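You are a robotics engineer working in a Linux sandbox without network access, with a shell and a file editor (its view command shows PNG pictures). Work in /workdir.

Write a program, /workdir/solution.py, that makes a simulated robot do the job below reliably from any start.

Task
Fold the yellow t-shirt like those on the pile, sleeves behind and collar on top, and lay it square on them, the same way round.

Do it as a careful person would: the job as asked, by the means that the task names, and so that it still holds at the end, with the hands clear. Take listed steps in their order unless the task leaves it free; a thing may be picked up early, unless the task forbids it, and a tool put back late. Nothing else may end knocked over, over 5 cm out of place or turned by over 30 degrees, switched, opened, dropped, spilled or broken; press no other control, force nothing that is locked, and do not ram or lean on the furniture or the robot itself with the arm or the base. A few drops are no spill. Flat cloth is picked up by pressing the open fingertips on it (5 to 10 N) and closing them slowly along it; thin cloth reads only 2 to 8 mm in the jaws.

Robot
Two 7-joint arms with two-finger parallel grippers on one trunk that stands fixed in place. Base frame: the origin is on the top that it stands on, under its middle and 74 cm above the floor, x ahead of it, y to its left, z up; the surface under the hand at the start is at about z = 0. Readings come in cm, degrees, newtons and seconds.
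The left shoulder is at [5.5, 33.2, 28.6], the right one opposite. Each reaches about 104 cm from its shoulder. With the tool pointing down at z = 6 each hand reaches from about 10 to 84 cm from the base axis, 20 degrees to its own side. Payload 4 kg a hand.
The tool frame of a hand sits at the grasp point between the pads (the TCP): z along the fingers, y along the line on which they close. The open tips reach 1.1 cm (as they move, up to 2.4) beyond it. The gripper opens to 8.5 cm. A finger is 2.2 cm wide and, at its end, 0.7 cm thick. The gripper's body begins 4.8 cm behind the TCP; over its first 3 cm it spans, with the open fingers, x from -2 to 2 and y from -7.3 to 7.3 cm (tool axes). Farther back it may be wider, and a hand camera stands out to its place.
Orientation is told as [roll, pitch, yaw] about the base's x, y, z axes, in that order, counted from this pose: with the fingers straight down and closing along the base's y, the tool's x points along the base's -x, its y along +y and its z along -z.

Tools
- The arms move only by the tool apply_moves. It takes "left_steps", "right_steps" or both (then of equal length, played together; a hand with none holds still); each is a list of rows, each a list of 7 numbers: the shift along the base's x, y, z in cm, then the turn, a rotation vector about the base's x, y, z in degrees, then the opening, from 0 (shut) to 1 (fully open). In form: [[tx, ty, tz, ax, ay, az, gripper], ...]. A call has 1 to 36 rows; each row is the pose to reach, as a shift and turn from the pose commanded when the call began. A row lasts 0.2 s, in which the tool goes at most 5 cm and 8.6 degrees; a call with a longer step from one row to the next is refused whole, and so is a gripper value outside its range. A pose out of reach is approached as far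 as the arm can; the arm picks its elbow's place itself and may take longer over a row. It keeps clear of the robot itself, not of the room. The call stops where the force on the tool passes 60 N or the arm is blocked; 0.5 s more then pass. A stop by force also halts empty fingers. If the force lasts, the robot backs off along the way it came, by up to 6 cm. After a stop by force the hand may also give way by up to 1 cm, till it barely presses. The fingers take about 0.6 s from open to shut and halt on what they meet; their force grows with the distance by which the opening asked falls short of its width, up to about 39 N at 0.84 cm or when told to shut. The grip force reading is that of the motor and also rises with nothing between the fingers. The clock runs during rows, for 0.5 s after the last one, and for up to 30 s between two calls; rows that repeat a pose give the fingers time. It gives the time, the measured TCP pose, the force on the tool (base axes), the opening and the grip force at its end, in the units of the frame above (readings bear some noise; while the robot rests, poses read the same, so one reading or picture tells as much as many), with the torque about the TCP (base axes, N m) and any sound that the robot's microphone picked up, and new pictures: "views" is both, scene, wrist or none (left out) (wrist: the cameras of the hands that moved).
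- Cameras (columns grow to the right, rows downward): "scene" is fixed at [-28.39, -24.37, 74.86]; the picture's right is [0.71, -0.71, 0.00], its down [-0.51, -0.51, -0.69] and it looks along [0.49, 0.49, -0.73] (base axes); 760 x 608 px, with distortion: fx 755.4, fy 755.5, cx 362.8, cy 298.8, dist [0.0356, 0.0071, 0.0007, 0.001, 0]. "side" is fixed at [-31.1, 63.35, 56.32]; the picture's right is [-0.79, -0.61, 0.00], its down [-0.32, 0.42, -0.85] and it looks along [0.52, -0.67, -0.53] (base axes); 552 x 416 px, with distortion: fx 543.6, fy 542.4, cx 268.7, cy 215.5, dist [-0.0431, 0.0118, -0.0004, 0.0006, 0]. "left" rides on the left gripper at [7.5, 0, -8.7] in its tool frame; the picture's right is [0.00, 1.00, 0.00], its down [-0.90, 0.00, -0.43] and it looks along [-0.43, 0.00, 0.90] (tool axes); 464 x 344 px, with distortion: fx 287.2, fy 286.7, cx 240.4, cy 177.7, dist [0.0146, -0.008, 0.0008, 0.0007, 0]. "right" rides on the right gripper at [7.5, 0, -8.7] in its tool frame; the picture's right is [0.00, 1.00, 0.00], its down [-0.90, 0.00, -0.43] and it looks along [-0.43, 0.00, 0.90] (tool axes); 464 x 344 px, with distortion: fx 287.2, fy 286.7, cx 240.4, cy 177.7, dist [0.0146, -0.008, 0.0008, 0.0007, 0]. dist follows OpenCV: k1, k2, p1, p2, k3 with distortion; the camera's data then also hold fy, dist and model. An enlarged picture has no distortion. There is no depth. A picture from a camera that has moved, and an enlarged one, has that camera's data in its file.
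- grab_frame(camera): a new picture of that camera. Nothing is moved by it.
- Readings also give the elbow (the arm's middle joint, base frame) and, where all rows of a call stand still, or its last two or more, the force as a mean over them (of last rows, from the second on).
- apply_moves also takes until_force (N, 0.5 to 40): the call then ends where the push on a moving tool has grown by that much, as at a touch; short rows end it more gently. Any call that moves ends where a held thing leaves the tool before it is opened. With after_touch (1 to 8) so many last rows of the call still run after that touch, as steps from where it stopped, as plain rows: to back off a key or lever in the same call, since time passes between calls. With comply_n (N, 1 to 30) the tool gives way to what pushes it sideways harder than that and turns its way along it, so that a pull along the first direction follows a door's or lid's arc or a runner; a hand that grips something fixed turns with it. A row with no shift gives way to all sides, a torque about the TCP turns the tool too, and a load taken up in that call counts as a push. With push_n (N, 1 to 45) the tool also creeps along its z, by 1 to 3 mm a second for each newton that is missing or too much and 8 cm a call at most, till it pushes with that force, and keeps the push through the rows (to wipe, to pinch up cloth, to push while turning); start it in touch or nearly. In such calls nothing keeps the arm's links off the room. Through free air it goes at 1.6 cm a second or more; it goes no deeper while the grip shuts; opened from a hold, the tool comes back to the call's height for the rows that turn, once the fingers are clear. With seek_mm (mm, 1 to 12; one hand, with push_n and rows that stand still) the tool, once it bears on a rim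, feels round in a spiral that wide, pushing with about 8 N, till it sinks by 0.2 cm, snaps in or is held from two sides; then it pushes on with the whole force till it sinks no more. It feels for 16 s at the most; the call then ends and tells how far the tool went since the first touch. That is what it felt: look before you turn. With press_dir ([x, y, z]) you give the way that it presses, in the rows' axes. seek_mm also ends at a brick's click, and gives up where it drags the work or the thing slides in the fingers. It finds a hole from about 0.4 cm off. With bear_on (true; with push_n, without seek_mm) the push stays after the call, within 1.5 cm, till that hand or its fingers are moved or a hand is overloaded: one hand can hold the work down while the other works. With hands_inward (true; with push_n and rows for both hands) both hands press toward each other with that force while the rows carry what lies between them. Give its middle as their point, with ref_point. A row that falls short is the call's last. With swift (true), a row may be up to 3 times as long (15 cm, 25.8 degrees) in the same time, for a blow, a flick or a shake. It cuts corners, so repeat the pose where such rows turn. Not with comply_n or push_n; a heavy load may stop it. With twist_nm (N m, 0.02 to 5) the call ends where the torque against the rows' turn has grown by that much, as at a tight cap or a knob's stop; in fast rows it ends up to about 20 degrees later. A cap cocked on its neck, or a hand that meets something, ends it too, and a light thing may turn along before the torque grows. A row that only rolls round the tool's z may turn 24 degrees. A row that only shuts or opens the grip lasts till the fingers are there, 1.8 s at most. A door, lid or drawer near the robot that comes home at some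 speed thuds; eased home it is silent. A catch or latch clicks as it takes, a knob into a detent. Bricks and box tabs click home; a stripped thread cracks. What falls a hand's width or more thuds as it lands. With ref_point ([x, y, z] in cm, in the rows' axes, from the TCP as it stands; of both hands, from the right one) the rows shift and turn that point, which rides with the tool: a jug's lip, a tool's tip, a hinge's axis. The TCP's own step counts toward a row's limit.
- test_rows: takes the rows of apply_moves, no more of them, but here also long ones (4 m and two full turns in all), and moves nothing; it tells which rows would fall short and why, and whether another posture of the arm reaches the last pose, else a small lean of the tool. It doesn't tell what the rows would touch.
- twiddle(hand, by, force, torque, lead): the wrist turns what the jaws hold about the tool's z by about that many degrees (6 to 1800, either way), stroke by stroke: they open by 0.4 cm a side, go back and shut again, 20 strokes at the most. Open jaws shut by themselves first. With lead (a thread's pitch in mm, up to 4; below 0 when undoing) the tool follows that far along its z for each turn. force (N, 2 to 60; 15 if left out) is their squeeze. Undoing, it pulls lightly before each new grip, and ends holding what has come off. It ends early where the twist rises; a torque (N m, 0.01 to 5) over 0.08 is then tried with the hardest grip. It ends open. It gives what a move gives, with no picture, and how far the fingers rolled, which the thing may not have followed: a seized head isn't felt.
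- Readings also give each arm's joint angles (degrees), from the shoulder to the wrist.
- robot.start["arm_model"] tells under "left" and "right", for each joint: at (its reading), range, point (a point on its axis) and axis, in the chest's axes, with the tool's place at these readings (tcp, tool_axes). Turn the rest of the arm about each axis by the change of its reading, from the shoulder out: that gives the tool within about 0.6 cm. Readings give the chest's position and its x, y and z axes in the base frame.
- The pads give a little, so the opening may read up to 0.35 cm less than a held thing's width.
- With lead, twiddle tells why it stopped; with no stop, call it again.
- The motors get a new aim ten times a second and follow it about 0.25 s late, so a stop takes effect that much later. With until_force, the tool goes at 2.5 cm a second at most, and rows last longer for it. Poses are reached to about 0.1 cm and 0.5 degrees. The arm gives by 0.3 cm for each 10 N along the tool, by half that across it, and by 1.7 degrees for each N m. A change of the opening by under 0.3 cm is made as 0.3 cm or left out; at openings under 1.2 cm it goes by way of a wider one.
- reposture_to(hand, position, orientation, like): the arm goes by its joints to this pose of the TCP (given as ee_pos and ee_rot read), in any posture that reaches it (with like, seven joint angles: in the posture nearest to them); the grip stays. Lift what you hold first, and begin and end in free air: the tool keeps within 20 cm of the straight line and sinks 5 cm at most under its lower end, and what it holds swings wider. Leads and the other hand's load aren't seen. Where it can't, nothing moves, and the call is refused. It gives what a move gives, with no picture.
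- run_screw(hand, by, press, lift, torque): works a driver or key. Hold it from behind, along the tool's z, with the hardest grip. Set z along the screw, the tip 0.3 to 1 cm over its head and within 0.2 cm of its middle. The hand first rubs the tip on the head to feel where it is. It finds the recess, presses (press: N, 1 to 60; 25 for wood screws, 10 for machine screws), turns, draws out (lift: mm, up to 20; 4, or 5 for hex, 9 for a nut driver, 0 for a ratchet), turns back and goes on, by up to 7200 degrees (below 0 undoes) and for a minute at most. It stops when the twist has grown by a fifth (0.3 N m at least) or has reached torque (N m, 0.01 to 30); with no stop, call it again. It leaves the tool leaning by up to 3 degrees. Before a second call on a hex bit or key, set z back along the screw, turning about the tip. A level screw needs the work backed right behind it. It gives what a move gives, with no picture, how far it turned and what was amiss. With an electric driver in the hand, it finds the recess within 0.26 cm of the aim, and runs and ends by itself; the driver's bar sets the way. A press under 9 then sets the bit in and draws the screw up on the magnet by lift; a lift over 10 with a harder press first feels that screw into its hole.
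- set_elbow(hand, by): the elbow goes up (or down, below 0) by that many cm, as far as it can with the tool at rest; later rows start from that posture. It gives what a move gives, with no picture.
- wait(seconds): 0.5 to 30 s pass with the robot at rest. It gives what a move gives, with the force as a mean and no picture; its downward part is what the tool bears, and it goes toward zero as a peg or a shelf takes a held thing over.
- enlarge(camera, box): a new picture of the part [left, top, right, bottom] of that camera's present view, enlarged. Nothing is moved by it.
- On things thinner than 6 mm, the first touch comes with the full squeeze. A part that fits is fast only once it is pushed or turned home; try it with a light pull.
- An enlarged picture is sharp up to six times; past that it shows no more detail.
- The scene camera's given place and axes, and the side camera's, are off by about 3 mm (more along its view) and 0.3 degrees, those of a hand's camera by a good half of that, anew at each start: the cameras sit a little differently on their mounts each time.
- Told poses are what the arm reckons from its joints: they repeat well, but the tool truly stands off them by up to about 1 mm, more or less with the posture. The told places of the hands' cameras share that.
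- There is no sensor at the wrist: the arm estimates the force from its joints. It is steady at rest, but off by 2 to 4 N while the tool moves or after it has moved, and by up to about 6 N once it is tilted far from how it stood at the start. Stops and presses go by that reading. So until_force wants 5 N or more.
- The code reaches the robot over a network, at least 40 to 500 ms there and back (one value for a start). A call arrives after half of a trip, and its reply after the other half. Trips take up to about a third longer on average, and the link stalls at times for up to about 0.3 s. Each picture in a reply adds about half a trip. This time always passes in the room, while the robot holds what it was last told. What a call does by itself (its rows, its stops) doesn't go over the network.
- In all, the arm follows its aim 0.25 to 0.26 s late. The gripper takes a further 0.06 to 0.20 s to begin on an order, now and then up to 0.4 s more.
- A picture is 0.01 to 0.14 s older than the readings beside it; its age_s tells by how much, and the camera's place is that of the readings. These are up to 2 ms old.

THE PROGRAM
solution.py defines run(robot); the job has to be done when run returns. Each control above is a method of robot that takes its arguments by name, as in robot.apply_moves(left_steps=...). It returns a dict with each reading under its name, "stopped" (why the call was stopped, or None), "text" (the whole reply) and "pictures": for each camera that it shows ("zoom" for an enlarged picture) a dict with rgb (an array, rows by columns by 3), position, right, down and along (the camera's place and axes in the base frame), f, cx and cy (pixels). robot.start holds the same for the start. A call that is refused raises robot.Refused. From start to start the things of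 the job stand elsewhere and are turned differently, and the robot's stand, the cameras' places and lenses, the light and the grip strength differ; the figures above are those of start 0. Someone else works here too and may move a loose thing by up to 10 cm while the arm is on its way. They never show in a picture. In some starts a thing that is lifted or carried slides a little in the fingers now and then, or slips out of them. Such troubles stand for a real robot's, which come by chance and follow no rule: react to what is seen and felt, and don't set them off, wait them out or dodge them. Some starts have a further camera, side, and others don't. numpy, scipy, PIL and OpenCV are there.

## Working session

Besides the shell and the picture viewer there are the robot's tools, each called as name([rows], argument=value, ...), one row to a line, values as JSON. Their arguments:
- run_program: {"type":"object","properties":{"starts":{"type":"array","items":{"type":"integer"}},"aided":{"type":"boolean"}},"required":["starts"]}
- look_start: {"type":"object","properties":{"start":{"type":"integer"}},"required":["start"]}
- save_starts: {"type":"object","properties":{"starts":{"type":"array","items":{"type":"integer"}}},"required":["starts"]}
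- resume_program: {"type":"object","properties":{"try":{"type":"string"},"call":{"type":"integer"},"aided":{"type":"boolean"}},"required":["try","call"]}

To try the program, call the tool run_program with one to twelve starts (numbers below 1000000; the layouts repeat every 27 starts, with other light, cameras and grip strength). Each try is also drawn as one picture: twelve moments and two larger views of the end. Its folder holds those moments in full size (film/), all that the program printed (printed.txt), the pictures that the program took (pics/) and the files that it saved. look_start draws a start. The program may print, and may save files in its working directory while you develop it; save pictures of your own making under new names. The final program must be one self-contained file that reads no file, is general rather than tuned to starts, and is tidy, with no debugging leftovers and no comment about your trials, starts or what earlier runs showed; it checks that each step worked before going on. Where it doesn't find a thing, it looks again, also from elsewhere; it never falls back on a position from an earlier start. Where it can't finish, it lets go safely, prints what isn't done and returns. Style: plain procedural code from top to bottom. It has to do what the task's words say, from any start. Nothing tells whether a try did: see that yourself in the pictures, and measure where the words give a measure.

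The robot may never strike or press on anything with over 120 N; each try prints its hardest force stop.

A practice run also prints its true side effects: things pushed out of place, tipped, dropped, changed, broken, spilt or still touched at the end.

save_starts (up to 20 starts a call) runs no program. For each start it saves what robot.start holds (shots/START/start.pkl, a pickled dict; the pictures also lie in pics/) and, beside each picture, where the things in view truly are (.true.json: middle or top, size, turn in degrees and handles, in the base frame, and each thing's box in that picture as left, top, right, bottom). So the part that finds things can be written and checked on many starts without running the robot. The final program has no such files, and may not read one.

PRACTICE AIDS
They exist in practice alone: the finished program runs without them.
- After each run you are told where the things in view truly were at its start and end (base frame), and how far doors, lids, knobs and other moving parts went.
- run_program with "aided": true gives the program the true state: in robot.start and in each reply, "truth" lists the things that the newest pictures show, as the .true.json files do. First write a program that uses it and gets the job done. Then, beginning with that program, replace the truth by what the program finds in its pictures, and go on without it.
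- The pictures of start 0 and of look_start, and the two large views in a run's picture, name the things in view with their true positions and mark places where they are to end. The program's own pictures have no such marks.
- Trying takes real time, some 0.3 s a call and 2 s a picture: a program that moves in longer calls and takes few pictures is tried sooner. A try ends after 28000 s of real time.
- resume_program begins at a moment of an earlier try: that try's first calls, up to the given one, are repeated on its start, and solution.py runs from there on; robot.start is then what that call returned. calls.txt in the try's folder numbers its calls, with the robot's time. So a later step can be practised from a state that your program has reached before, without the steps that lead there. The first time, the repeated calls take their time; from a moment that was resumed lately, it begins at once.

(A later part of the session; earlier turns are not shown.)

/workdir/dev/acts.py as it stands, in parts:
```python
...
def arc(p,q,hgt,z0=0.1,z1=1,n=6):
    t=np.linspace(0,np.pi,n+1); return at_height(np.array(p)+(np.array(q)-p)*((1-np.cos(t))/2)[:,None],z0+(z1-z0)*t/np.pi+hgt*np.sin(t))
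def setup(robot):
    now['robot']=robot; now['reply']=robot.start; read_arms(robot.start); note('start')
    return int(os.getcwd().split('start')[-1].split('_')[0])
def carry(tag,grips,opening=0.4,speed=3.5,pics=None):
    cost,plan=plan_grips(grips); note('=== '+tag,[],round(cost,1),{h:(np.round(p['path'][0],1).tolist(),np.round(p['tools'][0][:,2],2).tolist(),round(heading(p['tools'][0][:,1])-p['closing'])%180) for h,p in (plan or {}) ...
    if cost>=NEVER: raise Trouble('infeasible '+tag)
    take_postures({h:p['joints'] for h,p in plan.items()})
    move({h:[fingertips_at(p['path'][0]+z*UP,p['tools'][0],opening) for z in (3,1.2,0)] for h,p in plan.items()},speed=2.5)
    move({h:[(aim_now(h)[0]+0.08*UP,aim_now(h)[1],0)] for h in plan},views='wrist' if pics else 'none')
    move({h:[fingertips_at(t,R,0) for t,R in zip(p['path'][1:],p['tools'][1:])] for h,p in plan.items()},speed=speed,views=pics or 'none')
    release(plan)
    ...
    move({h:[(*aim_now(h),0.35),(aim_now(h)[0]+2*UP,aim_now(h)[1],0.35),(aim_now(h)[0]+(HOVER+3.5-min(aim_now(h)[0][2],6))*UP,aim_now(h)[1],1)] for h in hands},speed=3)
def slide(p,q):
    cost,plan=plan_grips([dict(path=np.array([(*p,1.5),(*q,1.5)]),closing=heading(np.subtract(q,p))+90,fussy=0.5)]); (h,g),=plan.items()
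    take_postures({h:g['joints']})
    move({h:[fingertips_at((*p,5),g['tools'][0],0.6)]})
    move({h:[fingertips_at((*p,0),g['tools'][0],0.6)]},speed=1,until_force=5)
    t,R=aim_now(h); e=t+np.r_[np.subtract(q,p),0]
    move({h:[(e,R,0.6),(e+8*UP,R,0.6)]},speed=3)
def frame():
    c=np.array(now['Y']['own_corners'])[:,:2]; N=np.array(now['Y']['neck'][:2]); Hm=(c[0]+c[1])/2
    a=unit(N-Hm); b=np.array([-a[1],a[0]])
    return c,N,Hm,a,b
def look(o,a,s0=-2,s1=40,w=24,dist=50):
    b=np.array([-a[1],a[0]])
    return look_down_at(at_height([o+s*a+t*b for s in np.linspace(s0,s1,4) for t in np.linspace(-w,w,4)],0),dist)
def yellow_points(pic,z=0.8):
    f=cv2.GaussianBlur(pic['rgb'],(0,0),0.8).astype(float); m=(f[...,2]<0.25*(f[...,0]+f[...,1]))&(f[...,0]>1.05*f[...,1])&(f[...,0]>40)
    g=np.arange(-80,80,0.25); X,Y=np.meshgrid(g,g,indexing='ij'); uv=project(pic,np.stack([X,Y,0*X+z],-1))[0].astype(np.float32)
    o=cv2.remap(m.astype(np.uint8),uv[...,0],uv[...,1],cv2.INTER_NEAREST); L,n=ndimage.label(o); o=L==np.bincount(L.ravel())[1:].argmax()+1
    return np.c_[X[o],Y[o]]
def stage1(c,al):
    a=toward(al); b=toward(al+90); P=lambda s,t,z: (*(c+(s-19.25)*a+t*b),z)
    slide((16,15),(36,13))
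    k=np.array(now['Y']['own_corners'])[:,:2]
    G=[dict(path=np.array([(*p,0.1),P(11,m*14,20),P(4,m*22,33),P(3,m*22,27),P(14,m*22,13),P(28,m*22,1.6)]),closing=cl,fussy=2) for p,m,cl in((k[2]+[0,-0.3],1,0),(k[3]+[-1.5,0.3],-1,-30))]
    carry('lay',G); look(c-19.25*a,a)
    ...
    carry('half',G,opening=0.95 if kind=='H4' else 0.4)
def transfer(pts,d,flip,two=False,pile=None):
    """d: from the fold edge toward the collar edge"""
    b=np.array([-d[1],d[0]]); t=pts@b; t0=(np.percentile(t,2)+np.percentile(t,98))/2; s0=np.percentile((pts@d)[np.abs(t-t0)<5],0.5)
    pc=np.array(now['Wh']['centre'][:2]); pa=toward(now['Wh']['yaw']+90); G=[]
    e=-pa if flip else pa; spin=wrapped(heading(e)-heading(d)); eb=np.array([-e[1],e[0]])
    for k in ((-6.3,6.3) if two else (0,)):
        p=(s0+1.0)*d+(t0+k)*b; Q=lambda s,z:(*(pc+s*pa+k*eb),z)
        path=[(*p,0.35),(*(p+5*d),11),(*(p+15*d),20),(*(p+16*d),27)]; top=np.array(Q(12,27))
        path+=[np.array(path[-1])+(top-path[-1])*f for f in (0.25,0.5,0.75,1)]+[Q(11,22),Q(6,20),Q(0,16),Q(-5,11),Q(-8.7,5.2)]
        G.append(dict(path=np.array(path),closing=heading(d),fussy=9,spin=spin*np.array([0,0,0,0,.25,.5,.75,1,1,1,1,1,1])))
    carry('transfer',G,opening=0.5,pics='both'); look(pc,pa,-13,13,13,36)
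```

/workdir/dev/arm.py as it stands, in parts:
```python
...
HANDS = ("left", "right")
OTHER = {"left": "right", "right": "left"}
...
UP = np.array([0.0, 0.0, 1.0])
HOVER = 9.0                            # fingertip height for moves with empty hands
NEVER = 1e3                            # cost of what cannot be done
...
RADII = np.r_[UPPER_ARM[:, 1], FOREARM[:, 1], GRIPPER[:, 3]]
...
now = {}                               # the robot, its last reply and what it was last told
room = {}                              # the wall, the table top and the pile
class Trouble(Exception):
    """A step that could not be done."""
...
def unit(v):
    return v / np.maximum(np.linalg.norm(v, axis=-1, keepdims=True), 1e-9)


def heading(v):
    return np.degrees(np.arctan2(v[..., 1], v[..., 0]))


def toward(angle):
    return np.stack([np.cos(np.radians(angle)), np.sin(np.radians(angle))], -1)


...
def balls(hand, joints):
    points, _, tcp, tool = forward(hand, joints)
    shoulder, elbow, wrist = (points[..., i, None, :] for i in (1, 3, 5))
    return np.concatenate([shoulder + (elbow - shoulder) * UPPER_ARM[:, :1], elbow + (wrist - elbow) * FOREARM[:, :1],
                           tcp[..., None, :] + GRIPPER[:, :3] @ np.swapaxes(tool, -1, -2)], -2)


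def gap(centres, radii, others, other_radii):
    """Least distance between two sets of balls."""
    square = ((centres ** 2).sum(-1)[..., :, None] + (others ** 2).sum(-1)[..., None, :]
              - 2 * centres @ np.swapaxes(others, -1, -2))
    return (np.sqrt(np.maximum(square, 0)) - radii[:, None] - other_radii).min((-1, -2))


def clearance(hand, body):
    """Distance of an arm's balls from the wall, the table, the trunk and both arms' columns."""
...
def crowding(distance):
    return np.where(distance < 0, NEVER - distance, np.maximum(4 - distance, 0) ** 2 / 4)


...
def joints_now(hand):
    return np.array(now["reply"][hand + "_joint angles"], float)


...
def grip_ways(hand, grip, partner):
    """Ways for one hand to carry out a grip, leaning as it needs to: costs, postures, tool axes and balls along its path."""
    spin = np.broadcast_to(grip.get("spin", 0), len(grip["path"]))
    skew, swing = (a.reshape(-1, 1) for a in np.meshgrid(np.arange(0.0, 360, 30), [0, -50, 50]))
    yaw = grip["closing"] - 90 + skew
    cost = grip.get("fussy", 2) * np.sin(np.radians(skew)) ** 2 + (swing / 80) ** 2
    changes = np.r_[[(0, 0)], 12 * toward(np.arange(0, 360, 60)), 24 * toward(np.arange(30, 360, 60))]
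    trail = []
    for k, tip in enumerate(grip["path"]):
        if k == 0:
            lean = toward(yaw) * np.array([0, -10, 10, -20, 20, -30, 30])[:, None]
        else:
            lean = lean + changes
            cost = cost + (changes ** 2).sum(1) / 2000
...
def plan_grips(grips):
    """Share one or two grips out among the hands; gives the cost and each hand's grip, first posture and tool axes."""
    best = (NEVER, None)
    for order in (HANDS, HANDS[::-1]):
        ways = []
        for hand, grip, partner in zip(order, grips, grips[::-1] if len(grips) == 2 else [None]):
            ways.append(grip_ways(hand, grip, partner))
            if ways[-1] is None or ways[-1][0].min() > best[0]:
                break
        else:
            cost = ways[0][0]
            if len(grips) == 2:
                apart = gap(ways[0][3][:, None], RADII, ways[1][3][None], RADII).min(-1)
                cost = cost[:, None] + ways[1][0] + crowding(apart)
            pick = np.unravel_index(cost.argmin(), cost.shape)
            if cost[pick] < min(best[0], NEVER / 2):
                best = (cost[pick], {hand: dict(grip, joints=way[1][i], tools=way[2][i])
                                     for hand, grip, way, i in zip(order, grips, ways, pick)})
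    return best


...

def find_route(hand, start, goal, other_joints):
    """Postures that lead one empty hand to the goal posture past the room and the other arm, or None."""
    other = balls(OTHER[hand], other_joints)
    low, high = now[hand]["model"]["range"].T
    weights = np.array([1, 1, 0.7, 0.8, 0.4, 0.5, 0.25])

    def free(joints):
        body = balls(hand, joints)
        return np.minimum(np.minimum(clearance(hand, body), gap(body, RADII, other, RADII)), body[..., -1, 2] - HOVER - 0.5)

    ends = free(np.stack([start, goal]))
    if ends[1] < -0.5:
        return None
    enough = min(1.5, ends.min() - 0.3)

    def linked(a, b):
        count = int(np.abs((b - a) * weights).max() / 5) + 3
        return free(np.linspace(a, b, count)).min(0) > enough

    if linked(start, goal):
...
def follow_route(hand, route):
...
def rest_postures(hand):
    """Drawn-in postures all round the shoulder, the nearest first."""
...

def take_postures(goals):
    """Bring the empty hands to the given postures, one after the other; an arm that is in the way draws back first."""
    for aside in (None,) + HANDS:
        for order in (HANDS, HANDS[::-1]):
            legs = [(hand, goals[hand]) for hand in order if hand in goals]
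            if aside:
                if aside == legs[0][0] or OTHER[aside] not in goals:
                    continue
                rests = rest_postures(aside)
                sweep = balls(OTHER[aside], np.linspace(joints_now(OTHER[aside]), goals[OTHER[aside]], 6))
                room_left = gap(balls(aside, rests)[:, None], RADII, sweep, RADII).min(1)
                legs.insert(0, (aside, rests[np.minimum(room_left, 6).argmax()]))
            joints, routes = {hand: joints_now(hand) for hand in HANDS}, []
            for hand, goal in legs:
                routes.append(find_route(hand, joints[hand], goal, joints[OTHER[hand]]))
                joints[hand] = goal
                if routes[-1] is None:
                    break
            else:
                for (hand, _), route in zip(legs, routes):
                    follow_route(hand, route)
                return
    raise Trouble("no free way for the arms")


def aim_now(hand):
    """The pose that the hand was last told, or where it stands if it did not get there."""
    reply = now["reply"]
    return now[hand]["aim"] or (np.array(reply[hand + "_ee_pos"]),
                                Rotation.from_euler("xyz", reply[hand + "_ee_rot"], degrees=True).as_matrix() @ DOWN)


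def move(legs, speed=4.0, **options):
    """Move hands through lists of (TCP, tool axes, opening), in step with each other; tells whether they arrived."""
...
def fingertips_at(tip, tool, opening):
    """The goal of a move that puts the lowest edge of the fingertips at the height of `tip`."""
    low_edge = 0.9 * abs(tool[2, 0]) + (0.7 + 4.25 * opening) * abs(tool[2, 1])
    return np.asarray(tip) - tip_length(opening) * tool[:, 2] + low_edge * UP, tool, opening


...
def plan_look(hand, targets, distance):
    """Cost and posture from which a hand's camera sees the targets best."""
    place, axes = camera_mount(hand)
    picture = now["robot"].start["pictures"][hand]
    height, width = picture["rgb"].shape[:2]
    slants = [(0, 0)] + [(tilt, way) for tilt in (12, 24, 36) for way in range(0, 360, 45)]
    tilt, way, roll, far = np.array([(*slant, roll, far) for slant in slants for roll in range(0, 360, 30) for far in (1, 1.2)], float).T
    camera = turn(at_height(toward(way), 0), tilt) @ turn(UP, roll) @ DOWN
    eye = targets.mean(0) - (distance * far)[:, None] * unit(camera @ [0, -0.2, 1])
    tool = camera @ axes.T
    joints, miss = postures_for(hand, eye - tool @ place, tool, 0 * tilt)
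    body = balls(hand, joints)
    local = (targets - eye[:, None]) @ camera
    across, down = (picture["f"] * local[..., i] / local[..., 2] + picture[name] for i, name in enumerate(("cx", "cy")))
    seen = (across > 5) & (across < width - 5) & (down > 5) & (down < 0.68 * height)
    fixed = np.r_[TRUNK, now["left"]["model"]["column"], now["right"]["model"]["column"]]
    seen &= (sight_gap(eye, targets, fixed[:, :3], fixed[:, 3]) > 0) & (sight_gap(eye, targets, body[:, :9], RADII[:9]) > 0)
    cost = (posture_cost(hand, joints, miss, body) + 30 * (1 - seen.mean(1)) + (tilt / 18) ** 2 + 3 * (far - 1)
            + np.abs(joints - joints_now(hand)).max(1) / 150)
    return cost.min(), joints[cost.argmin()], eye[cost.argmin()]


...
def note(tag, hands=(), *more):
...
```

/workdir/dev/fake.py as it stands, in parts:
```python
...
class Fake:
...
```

View /workdir/dev/v.png

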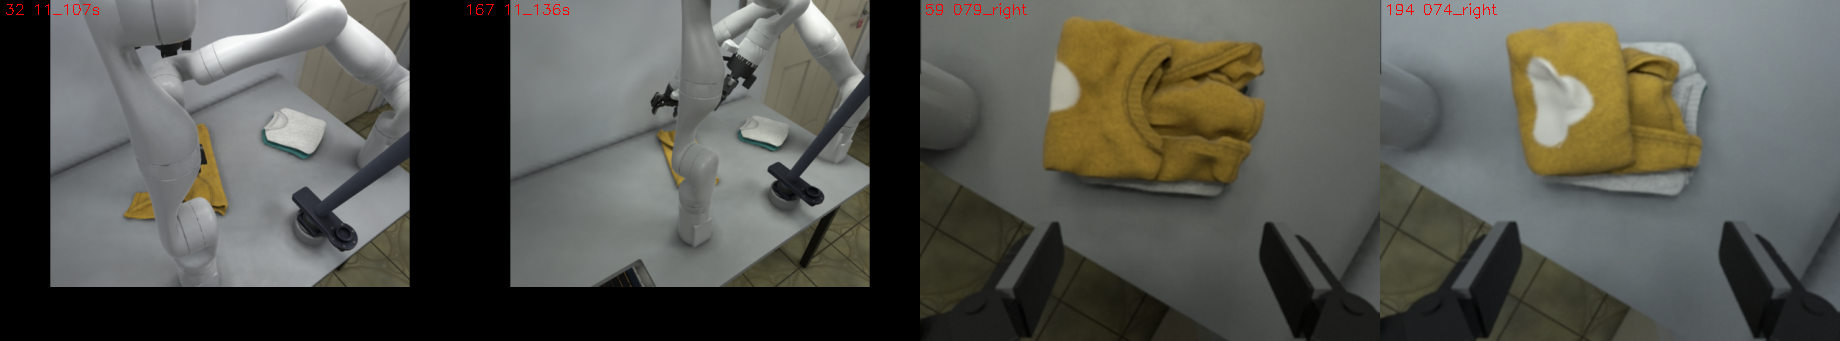

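```bash
cd /workdir; python - <<'E'
s=open('dev/arm.py').read()
s=s.replace("cost = cost[:, None] + ways[1][0] + crowding(apart)","cost = cost[:, None] + ways[1][0] + crowding(apart - 0.5) + np.maximum(9 - apart, 0) / 3")
s=s.replace('grip.get("fussy", 2)','grip.get("fussy", 24)')
a=s.index('def take_postures'); b=s.index('def aim_now')
s=s[:a]+'''def out_of_the_way(hand, bodies, spare=6.0):
    """The nearest drawn-in posture that keeps the spare distance, or most of it, from the other arm's balls."""
    rests = np.r_[[joints_now(hand)], rest_postures(hand)]
    return rests[np.minimum(gap(balls(hand, rests)[:, None], RADII, bodies, RADII).min(1), spare).argmax()]


def take_postures(goals):
    """Bring the empty hands to the given postures, one after the other; an arm that is in the way draws back first."""
    for margin, drawn_back in ((4, 0), (4, 1), (4, 2), (1.5, 0), (1.5, 1), (1.5, 2)):
        for first, second in (HANDS, HANDS[::-1]):
            legs = [(hand, goals.get(hand, joints_now(hand))) for hand in (first, second)]
            for hand in (second, first)[:drawn_back]:
                sweep = balls(OTHER[hand], np.linspace(joints_now(OTHER[hand]), dict(legs)[OTHER[hand]], 6))
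                legs.insert(0, (hand, out_of_the_way(hand, sweep, 10)))
            joints, routes = {hand: joints_now(hand) for hand in HANDS}, []
            for hand, goal in legs:
                routes.append(find_route(hand, joints[hand], goal, joints[OTHER[hand]], margin))
                joints[hand] = goal
                if routes[-1] is None:
                    break
            else:
                try:
                    for (hand, _), route in zip(legs, routes):
                        follow_route(hand, route)
                    return
                except now["robot"].Refused:
                    note('REFUSED', [], hand, margin, drawn_back)
                    continue
    raise Trouble("no free way for the arms")


'''+s[b:]
s=s.replace("def find_route(hand, start, goal, other_joints):","def find_route(hand, start, goal, other_joints, margin):")
s=s.replace("np.minimum(clearance(hand, body), gap(body, RADII, other, RADII)),","np.minimum(clearance(hand, body), gap(body, RADII, other, RADII) + 1.5 - margin),")
s=s.replace("""    ends = free(np.stack([start, goal]))
    if ends[1] < -0.5:""","""    if np.abs(goal - start).max() < 3:
        return []
    ends = free(np.stack([start, goal]))
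    if ends[1] < -1:""")
s=s.replace("""dict(grip, joints=way[1][i], tools=way[2][i])""","""dict(grip, joints=way[1][i], tools=way[2][i], bodies=way[3][i])""")
s=s.replace("""    seen = (across > 5) & (across < width - 5) & (down > 5) & (down < 0.68 * height)
""","""    seen = (across > 8) & (across < width - 8) & (down > 8) & (down < np.where(np.abs(across - width / 2) < 60, 0.85, 0.62) * height)
""")
s=s.replace("for far in (1, 1.2)]","for far in (1, 1.15, 1.3)]").replace("30 * (1 - seen.mean(1))","80 * (1 - seen.mean(1))")
open('dev/arm.py','w').write(s)

s=open('dev/acts.py').read()
a=s.index('def carry'); b=s.index('def slide')
s=s[:a]+'''def approach(plan):
    goals={h:p['joints'] for h,p in plan.items()}
    if len(plan)==1:
        (h,p),=plan.items(); goals[OTHER[h]]=out_of_the_way(OTHER[h],p['bodies'])
    take_postures(goals)
def carry(tag,grips,opening=0.4,speed=3.5,pics=None,swift=0):
    cost,plan=plan_grips(grips); note('=== '+tag,[],round(cost,1),{h:(np.round(p['path'][0],1).tolist(),np.round(p['tools'][0][:,2],2).tolist(),round(heading(p['tools'][0][:,1])-p['closing'])%180) for h,p in (plan or {}).items()})
    if cost>=NEVER: raise Trouble('infeasible '+tag)
    approach(plan)
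    move({h:[fingertips_at(p['path'][0]+z*UP,p['tools'][0],opening) for z in (3,1.2,0)] for h,p in plan.items()},speed=2.5)
    move({h:[(aim_now(h)[0]+0.08*UP,aim_now(h)[1],0)] for h in plan},views='wrist' if pics else 'none')
    legs={h:[fingertips_at(t,R,0) for t,R in zip(p['path'][1:],p['tools'][1:])] for h,p in plan.items()}
    if swift: move({h:l[:swift]+[l[swift-1]] for h,l in legs.items()},speed=14.5,swift=True)
    move({h:l[swift:] for h,l in legs.items()},speed=speed,views=pics or 'none')
    release(plan)
def release(plan):
    legs={}
    for h,p in plan.items():
        t,R=aim_now(h); w=np.array(p.get('wipe',(0,0,0.3)),float); g=p.get('open',0.4)
        legs[h]=[(t,R,g),(t+w*[0.6,0.6,0.2],R,g),(t+w,R,g),(t+w+2*UP,R,g),(t+w+(HOVER+3.5-min((t+w)[2],6))*UP,R,1)]
    move(legs,speed=3)
'''+s[b:]
s=s.replace("take_postures({h:g['joints']})","approach(plan)")
a=s.index('def stage1'); b=s.index('def transfer')
s=s[:a]+'''def lay_grips(o,a,k):
    b=np.array([-a[1],a[0]]); P=lambda s,t,z: (*(o+s*a+t*b),z)
    return [dict(path=np.array([(*p,0.1),(*((p+P(4,m*18,0)[:2])/2),20),P(4,m*22,33),P(3,m*22,27),P(14,m*22,13),P(28,m*22,1.6)]),closing=cl,fussy=2) for p,m,cl in((k[0],1,0),(k[1],-1,-30))]
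def stage1(o,a):
    slide((16,15),(36,13))
    k=np.array(now['Y']['own_corners'])[:,:2]
    carry('lay',lay_grips(o,a,[k[2]+[0,-0.3],k[3]+[-1.5,0.3]])); look(o,a,0,30)
def hem_grips(hem,a,F,th,r,drag,inset=2.0):
    G=[]; Hm=hem.mean(0)
    for p in [k+inset*unit(Hm-k) for k in hem]:
        p=p+0.6*a; r0=F-2.0; f=p+(F-0.6)*a
        up=[(*(f-a*np.cos(np.radians(t))*(r0+(r-r0)*min(1,t/60))),np.sin(np.radians(t))*(r0+(r-r0)*min(1,t/60))) for t in np.linspace(0,th,6)[1:]]
        dn=[(*(f-a*3),r*0.88),(*(f-a*(F*0.62+drag*0.2)),r*0.6),(*(p-a*(drag*0.45-1.5)),5),(*(p-a*(drag-1.5)),0.8)]
        G.append(dict(path=np.array([(*p,0.1)]+up+dn),closing=heading(a),wipe=(*(-a*1.0),0.5)))
    return G
def hem_turn(th,r,drag,swift=0):
    c,N,Hm,a,b=frame(); a=unit(np.array([[0,-1],[1,0]])@(c[0]-c[1])); a*=np.sign(a@(N-Hm)); F=((c[2]+c[3])/2-Hm)@a
    carry('hem',hem_grips(c[:2],a,F,th,r,drag),opening=0.35,swift=5*swift); look(Hm-drag*a,a)
def side_grips(o,a,b,hem,tip,width,deep=0.7,wipe=3.5,hk=0.8,inset=1.8):
    G=[]
    for p,z in ((tip-deep*b-1.8*a,1.4),(hem+inset*a-deep*b,0.9)):
        t=(p-o)@b; land=width+0.7-(t-1.5); rho=(t-land)/2
        G.append(dict(path=arc(p,p-b*(t-land),hk*rho+0.3,z1=z),closing=heading(b),wipe=(*(-b*wipe),0.7)))
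    return G
def side(o,a,m,width,**k):
    c=frame()[0]; b=m*np.array([-a[1],a[0]]); hem=c[:2][np.argmax(c[:2]@b)]; tip=c[2:][np.argmax(c[2:]@b)]
    carry('side',side_grips(o,a,b,hem,tip,width,**k),opening=0.35)
def half_grips(o,a,kind,L,t=6.2,wipe=3.5,hk=14):
    b=np.array([-a[1],a[0]])
    if kind=='H1': return [dict(path=arc(o+1.0*a+k*b,o+(L-4.2)*a+k*b,hk,z0=0.2,z1=1.6),closing=heading(a),wipe=(*(a*wipe),0.7)) for k in(-t,t)]
    if kind=='H2': return [dict(path=arc(o+(L-1.5)*a+k*b,o+1.4*a+k*b,hk,z0=0.2,z1=1.6),closing=heading(a),wipe=(*(-a*wipe),0.7)) for k in(-t,t)]
    if kind=='H3': return [dict(path=arc(o+1.0*a,o+(L-4.2)*a,hk,z1=1.6),closing=heading(a),wipe=(*(a*wipe),0.7))]
def strip_frame(pts,a):
    best=min(np.arange(-15,15.1,1),key=lambda d:np.std(pts@toward(heading(a)+90+d))); a=toward(heading(a)+best); b=np.array([-a[1],a[0]])
    t0=np.mean(pts@b); s=(pts@a)[np.abs(pts@b-t0)<7]; s0,s1=np.percentile(s,[0.7,99.9]); note('strip',[],round(s1-s0,1),np.ptp(np.percentile(pts@b,[2,98])).round(1))
    return s0*a+t0*b,a,s1-s0
'''+s[b:]
open('dev/acts.py','w').write(s)
E
cat > dev/t7.py <<'E'
import sys,time,os; sys.path.insert(0,'/workdir/dev'); os.chdir('/tmp/f_start5')
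from fake import *; from acts import *
rb=Fake(5); setup(rb); room['wall']=(np.array([1.,0]),59); res=[]; t0=time.time()
pile=np.array([29.8,-20.4])
for al in map(int,sys.argv[1].split(',')):
  for x in range(26,39,3):
    for y in range(8,30,4):
        a=toward(al); b=toward(al+90); o=np.array([x,y])-19.25*a; P=lambda s,t:o+s*a+t*b
        Q=np.array([P(s,t) for s,t in((0,15),(0,0),(0,-15),(12,15),(12,-15),(28,23),(28,-23),(22,19),(22,-19),(36,23),(36,-23),(46,0))])
        if (Q[:,0]>53).any() or (np.linalg.norm(Q-pile,axis=1)<13).any() or (np.linalg.norm(Q,axis=1)<9).any() or (np.linalg.norm(Q-[6,33],axis=1)<8).any(): continue
        r=[]
        for G in (half_grips(o,a,'H1',38),lay_grips(P(7,0),a,[np.array((38.4,4.5)),np.array((28.2,24.7))]),hem_grips(np.array([P(8,14.6),P(8,-14.6)]),a,26,135,22,8),side_grips(o,a,b,P(0,14.6),P(28,23),17),side_grips(o,a,-b,P(0,-14.6),P(28,-23),17),half_grips(o,a,'H2',38)):
            r.append(round(float(plan_grips(G)[0]),1))
            if r[-1]>30: break
        res.append((sum(r)+1000*(6-len(r)),x,y,al,r))
for r in sorted(res)[:7]: print(r)
E
export OMP_NUM_THREADS=1; (python dev/t7.py 90,105,120,135 > /tmp/a.txt &) ; python dev/t7.py 150,165,180,195; sleep 20; cat /tmp/a.txt
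```

```text
(1041.8, 26, 28, 180, [7.8, 4.0, 7.2, 5.6, 17.2, 1000.0])
(1061.1, 26, 28, 150, [10.7, 3.2, 22.6, 11.3, 13.3, 1000.0])
(4009.8, 29, 24, 180, [5.5, 4.3, 1000.0])
(4010.0, 29, 16, 180, [5.1, 4.9, 1000.0])
(4010.2, 29, 20, 180, [5.3, 4.9, 1000.0])
(4012.6, 29, 28, 195, [8.6, 4.0, 1000.0])
(4012.9, 26, 20, 180, [6.4, 6.5, 1000.0])
(4009.6, 26, 16, 120, [5.0, 4.6, 1000.0])
(4010.2, 26, 12, 105, [5.5, 4.7, 1000.0])
(4012.7, 26, 24, 135, [8.2, 4.5, 1000.0])
(4012.7, 29, 12, 105, [6.6, 6.1, 1000.0])
(4013.3, 26, 20, 120, [8.0, 5.3, 1000.0])
(4014.2, 29, 20, 120, [7.8, 6.4, 1000.0])
(4014.3, 26, 24, 120, [8.4, 5.9, 1000.0])
```

```bash
cd /workdir; cat > dev/t7.py <<'E'
import sys,time,os; sys.path.insert(0,'/workdir/dev'); os.chdir('/tmp/f_start5')
from fake import *; from acts import *
rb=Fake(5); setup(rb); room['wall']=(np.array([1.,0]),59); res=[]; t0=time.time()
pile=np.array([29.8,-20.4]); D=5
for al in map(int,sys.argv[1].split(',')):
  for x in range(26,39,2):
    for y in range(8,34,4):
        a=toward(al); b=toward(al+90); o=np.array([x,y])-19.25*a; P=lambda s,t:o+s*a+t*b
        Q=np.array([P(s,t) for s in range(0,39,4) for t in range(-15,16,5)]+[P(s,t) for s,t in((28,23),(28,-23),(22,19),(22,-19),(33,23),(33,-23),(43,5),(43,-5))])
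        if (Q[:,0]>55).any() or (np.linalg.norm(Q-pile,axis=1)<12).any() or (np.linalg.norm(Q,axis=1)<8).any() or (np.linalg.norm(Q-[6,33],axis=1)<7).any(): continue
        r=[]
        for G in (hem_grips(np.array([P(D+1,14.6),P(D+1,-14.6)]),a,26,120,23,D+1),half_grips(o,a,'H1',38),lay_grips(P(D,0),a,[np.array((38.4,4.5)),np.array((28.2,24.7))]),side_grips(o,a,b,P(0,14.6),P(28,23),17),side_grips(o,a,-b,P(0,-14.6),P(28,-23),17),half_grips(o,a,'H2',38)):
            r.append(round(float(plan_grips(G)[0]),1))
            if r[-1]>30: break
        res.append((sum(r)+1000*(6-len(r)),x,y,al,r))
for r in sorted(res)[:7]: print(r)
E
export OMP_NUM_THREADS=1; (python dev/t7.py 90,105,120,135,270,255,240 > /tmp/a.txt &) ; python dev/t7.py 150,165,180,195,210,225; sleep 25; cat /tmp/a.txt
```

```text
(53.9, 30, 12, 180, [4.7, 5.6, 4.5, 2.4, 7.8, 28.9])
(57.5, 30, 16, 225, [6.1, 8.4, 8.3, 6.3, 15.0, 13.4])
(62.0, 32, 8, 165, [6.0, 14.3, 4.3, 1.8, 7.6, 28.0])
(68.9, 32, 16, 165, [12.0, 15.0, 4.6, 2.8, 8.3, 26.2])
(1025.5, 28, 12, 180, [4.9, 5.1, 4.9, 2.4, 8.2, 1000.0])
(1027.0, 30, 8, 165, [5.4, 7.2, 4.6, 1.8, 8.0, 1000.0])
(1032.3, 28, 8, 165, [10.6, 5.9, 4.8, 1.9, 9.1, 1000.0])
(46.3, 28, 16, 240, [8.4, 9.8, 10.7, 1.9, 6.1, 9.4])
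(52.3, 30, 16, 240, [10.4, 13.7, 9.8, 4.9, 5.4, 8.1])
(59.2, 32, 16, 240, [9.4, 14.6, 13.3, 9.2, 4.7, 8.0])
(61.1, 28, 12, 90, [9.4, 5.0, 6.9, 19.4, 4.8, 15.6])
(70.3, 30, 12, 90, [4.4, 7.5, 8.5, 17.6, 11.4, 20.9])
(71.4, 30, 20, 240, [8.0, 16.8, 21.0, 4.9, 9.6, 11.1])
(73.7, 32, 12, 90, [4.2, 8.2, 10.9, 12.8, 23.8, 13.8])
```

```bash
cd /workdir; python - <<'E'
s=open('dev/acts.py').read()
a=s.index('def side_grips'); b=s.index('def half_grips')
s=s[:a]+'''def side_grips(o,a,b,hem,tip,width,deep=0.7,wipe=3.5,hk=0.8,inset=1.8,skew=0):
    G=[]
    ph,cl,off={0:(hem+inset*a-deep*b,b,1.5),45:(hem+1.3*a-1.3*b,b-a,1.0),90:(hem+0.7*a-1.4*b,a,0.8)}[skew]
    for p,z,cl,off in ((tip-0.7*b-1.8*a,1.4,b,1.5),(ph,0.9,cl,off)):
        t=(p-o)@b; land=width+0.7-(t-off); rho=(t-land)/2
        G.append(dict(path=arc(p,p-b*(t-land),hk*rho+0.3,z1=z),closing=heading(cl),wipe=(*(-b*wipe),0.7)))
    return G
def side(o,a,m,width,single=0,**k):
    c=frame()[0]; b=m*np.array([-a[1],a[0]]); hem=c[:2][np.argmax(c[:2]@b)]; tip=c[2:][np.argmax(c[2:]@b)]
    G=side_grips(o,a,b,hem,tip,width,**k)
    if not single: return carry('side',G,opening=0.35)
    carry('sleeve',G[:1],opening=0.35)
    c=frame()[0]; hem=c[:2][np.argmax(c[:2]@b)]
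    carry('corner',side_grips(o,a,b,hem,tip,width,**k)[1:],opening=0.35)
'''+s[b:]
s=s.replace("def strip_frame","""    if kind=='H4': return [dict(path=arc(o+1.4*a,o+(L-4.0)*a,hk,z1=1.6),closing=heading(b),wipe=(*(a*wipe),0.7),open=0.9)]
def strip_frame""")
s=s.replace("closing=heading(d),fussy=9,","closing=heading(d),open=0.5,")
s+='''
def guarded(f):
    try: f()
    except Exception:
        import traceback; note('CRASH',[],traceback.format_exc()[-500:])
'''
open('dev/acts.py','w').write(s)
E
cat > solution.py <<'E'
import sys; sys.path.insert(0,'/workdir/dev')
from acts import *
HEM=[(120,23,0),(105,24,1),(120,23,1),(110,24,0),(120,21,0),(100,25,1),(120,24.5,0),(110,22,0),(90,24,1),(120,23,0),(115,23,0),(120,23,1)]
d=dict
SIDE=[(17,d(),d()),(17,d(wipe=0),d(wipe=0)),(17,d(skew=45),d(skew=45)),(17,d(skew=90),d(skew=90)),(16,d(),d()),(18,d(),d()),
      (17,d(deep=0.1),d(deep=1.3)),(17,d(single=1),d(single=1)),(16,d(single=1),d(single=1)),(16,d(skew=45),d(skew=90)),(17,d(hk=1.1),d(hk=0.5)),(16.5,d(inset=4),d(inset=4))]
HALF=['H1','H3','H4']*4
def main(robot):
    v=setup(robot)//27%12; room['wall']=(np.array([1.,0]),59)
    a=toward(180); o=np.array([30.,13])-19.25*a
    stage1(o+5*a,a); th,r,sw=HEM[v]; hem_turn(th,r,6,sw)
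    c,N,o,a,b=frame(); w,k1,k2=SIDE[v]
    side(o,a,1,w,**k1); side(o,a,-1,w,**k2)
    o,a,L=strip_frame(yellow_points(look(o,a,w=15,dist=42)),a)
    kind=HALF[v]; carry(kind,half_grips(o,a,kind,L),opening=0.9 if kind=='H4' else 0.4)
    pts=yellow_points(look(o,a,14,41,w=15,dist=40),1.2)
    transfer(pts,a,True)
def run(robot): guarded(lambda:main(robot))
E
cat > /tmp/tf.py <<'E'
import sys,time; sys.path.insert(0,'/workdir/dev')
from fake import *; from acts import *
rb=Fake(5); setup(rb); room['wall']=(np.array([1.,0]),59)
def setY(c,n): 
    for t in rb.r['truth']:
        if 'yellow' in t['name']: t['own_corners']=[[*p,0] for p in c]; t['neck']=[*n,0]
a=toward(180); o=np.array([30.,13])-19.25*a; b=toward(270); P=lambda s,t:o+s*a+t*b
setY([[26.6-4, 12.4], [30.2, 6.5], [38.4, 4.8], [29.7, 24.4]],[43,10]); note('x')
stage1(o+5*a,a)
setY([P(7,14),P(7,-14),P(33,22),P(33,-22)],P(25,0)); hem_turn(120,24.5,6,0)
setY([P(0,14.6),P(0,-14.6),P(28,22),P(28,-22)],P(38,0))
for k in (0,45,90): side(o,a,1,17,skew=k); side(o,a,-1,17,skew=k)
side(o,a,1,17,1);side(o,a,-1,17,1); look(o,a,w=15,dist=42)
for k in('H1','H3','H4'): carry(k,half_grips(o,a,k,38))
pts=np.array([P(s,t) for s in range(19,38) for t in range(-9,10)]); transfer(pts,a,True); strip_frame(pts,a)
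E
cd /tmp/f_start5 && rm -f log.txt && python /tmp/tf.py; grep -E "===|look|False|strip" log.txt | cut -c1-180; grep -c hop log.txt
```

```text
[0s t=7.1] === lay 4.4 {'right': ([38.4, 4.5, 0.1], [0.0, 0.0, -1.0], 0), 'left': ([28.2, 24.7, 0.1], [-0.3, -0.17, -0.94], 150)} 
[1s t=24.7] look right 0.8 
[1s t=24.7] === hem 5.0 {'right': ([41.6, 1.0, 0.1], [0.0, 0.0, -1.0], 0), 'left': ([41.6, 25.0, 0.1], [0.0, 0.0, -1.0], 0)} 
[1s t=43.5] look left 5.4 
[1s t=43.5] === side 2.8 {'left': ([23.0, -8.3, 0.1], [0.0, 0.0, -1.0], 0), 'right': ([47.4, -0.9, 0.1], [0.0, 0.0, -1.0], 0)} 
[2s t=62.5] === side 8.0 {'right': ([23.1, 34.3, 0.1], [-0.17, 0.0, -0.98], 0), 'left': ([47.4, 26.9, 0.1], [0.17, 0.0, -0.98], 0)} 
[2s t=79.7] === side 3.2 {'right': ([23.0, -8.3, 0.1], [-0.17, 0.0, -0.98], 0), 'left': ([48.0, -0.3, 0.1], [0.0, 0.0, -1.0], 0)} 
[2s t=90.7] === side 7.1 {'right': ([23.1, 34.3, 0.1], [-0.17, 0.0, -0.98], 0), 'left': ([48.0, 26.3, 0.1], [0.12, -0.12, -0.98], 0)} 
[3s t=111.9] === side 5.2 {'left': ([23.0, -8.3, 0.1], [0.0, 0.0, -1.0], 0), 'right': ([48.6, -0.2, 0.1], [0.0, 0.0, -1.0], 0)} 
[3s t=126.9] === side 11.6 {'right': ([23.1, 34.3, 0.1], [-0.17, 0.0, -0.98], 0), 'left': ([48.6, 26.2, 0.1], [0.09, -0.15, -0.98], 30)} 
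[3s t=146.1] === sleeve 0.5 {'right': ([23.0, -8.3, 0.1], [-0.17, 0.0, -0.98], 0)} 
[3s t=154.9] === corner 0.2 {'right': ([47.4, -0.9, 0.1], [0.0, 0.0, -1.0], 0)} 
[4s t=166.7] === sleeve 0.6 {'right': ([23.1, 34.3, 0.1], [-0.17, 0.0, -0.98], 0)} 
[4s t=179.5] === corner 0.7 {'right': ([47.4, 26.9, 0.1], [0.17, 0.0, -0.98], 0)} 
[4s t=189.3] look right 0.9 
[4s t=189.3] === H1 6.0 {'left': ([48.2, 19.2, 0.2], [-0.0, -0.17, -0.98], 0), 'right': ([48.2, 6.8, 0.2], [0.0, 0.17, -0.98], 0)} 
[4s t=203.3] === H3 1.0 {'right': ([48.2, 13.0, 0.1], [0.0, 0.0, -1.0], 0)} 
[4s t=215.3] === H4 1.1 {'right': ([47.8, 13.0, 0.1], [0.0, 0.0, -1.0], 0)} 
[5s t=225.3] === transfer 1.0 {'left': ([29.2, 13.0, 0.4], [0.0, 0.17, -0.98], 0)} 
[5s t=242.7] look left 1.1 
[5s t=242.7] strip 21.5 19.4 
57
```

```bash
cd /workdir; cat solution.py; wc -l dev/*.py; ls runs
```

```text
import sys; sys.path.insert(0,'/workdir/dev')
from acts import *
HEM=[(120,23,0),(105,24,1),(120,23,1),(110,24,0),(120,21,0),(100,25,1),(120,24.5,0),(110,22,0),(90,24,1),(120,23,0),(115,23,0),(120,23,1)]
d=dict
SIDE=[(17,d(),d()),(17,d(wipe=0),d(wipe=0)),(17,d(skew=45),d(skew=45)),(17,d(skew=90),d(skew=90)),(16,d(),d()),(18,d(),d()),
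      (17,d(deep=0.1),d(deep=1.3)),(17,d(single=1),d(single=1)),(16,d(single=1),d(single=1)),(16,d(skew=45),d(skew=90)),(17,d(hk=1.1),d(hk=0.5)),(16.5,d(inset=4),d(inset=4))]
HALF=['H1','H3','H4']*4
def main(robot):
    v=setup(robot)//27%12; room['wall']=(np.array([1.,0]),59)
    a=toward(180); o=np.array([30.,13])-19.25*a
    stage1(o+5*a,a); th,r,sw=HEM[v]; hem_turn(th,r,6,sw)
    c,N,o,a,b=frame(); w,k1,k2=SIDE[v]
    side(o,a,1,w,**k1); side(o,a,-1,w,**k2)
    o,a,L=strip_frame(yellow_points(look(o,a,w=15,dist=42)),a)
    kind=HALF[v]; carry(kind,half_grips(o,a,kind,L),opening=0.9 if kind=='H4' else 0.4)
    pts=yellow_points(look(o,a,14,41,w=15,dist=40),1.2)
    transfer(pts,a,True)
def run(robot): guarded(lambda:main(robot))
  105 dev/acts.py
  447 dev/arm.py
   35 dev/base0.py
  124 dev/base1.py
   27 dev/common.py
   23 dev/fake.py
   35 dev/kin.py
   18 dev/looks.py
   20 dev/mont.py
   11 dev/t1.py
   19 dev/t2.py
   43 dev/t3.py
   15 dev/t4.py
   19 dev/t5.py
   38 dev/t6.py
   16 dev/t7.py
  995 total
003_start22
004_start5
005_start32
005_start5
005_start59
006_start113
006_start140
006_start167
006_start194
006_start32
006_start5
006_start59
006_start86
007_start113
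007_start140
007_start167
007_start194
007_start221
007_start248
007_start275
007_start302
007_start32
007_start5
007_start59
007_start86
008_start113
008_start140
008_start167
008_start194
008_start221
008_start248
008_start275
008_start302
008_start32
008_start5
008_start59
008_start86
009_start0
010_start113
010_start140
010_start167
010_start194
010_start221
010_start248
010_start275
010_start302
010_start32
010_start5
010_start59
010_start86
```

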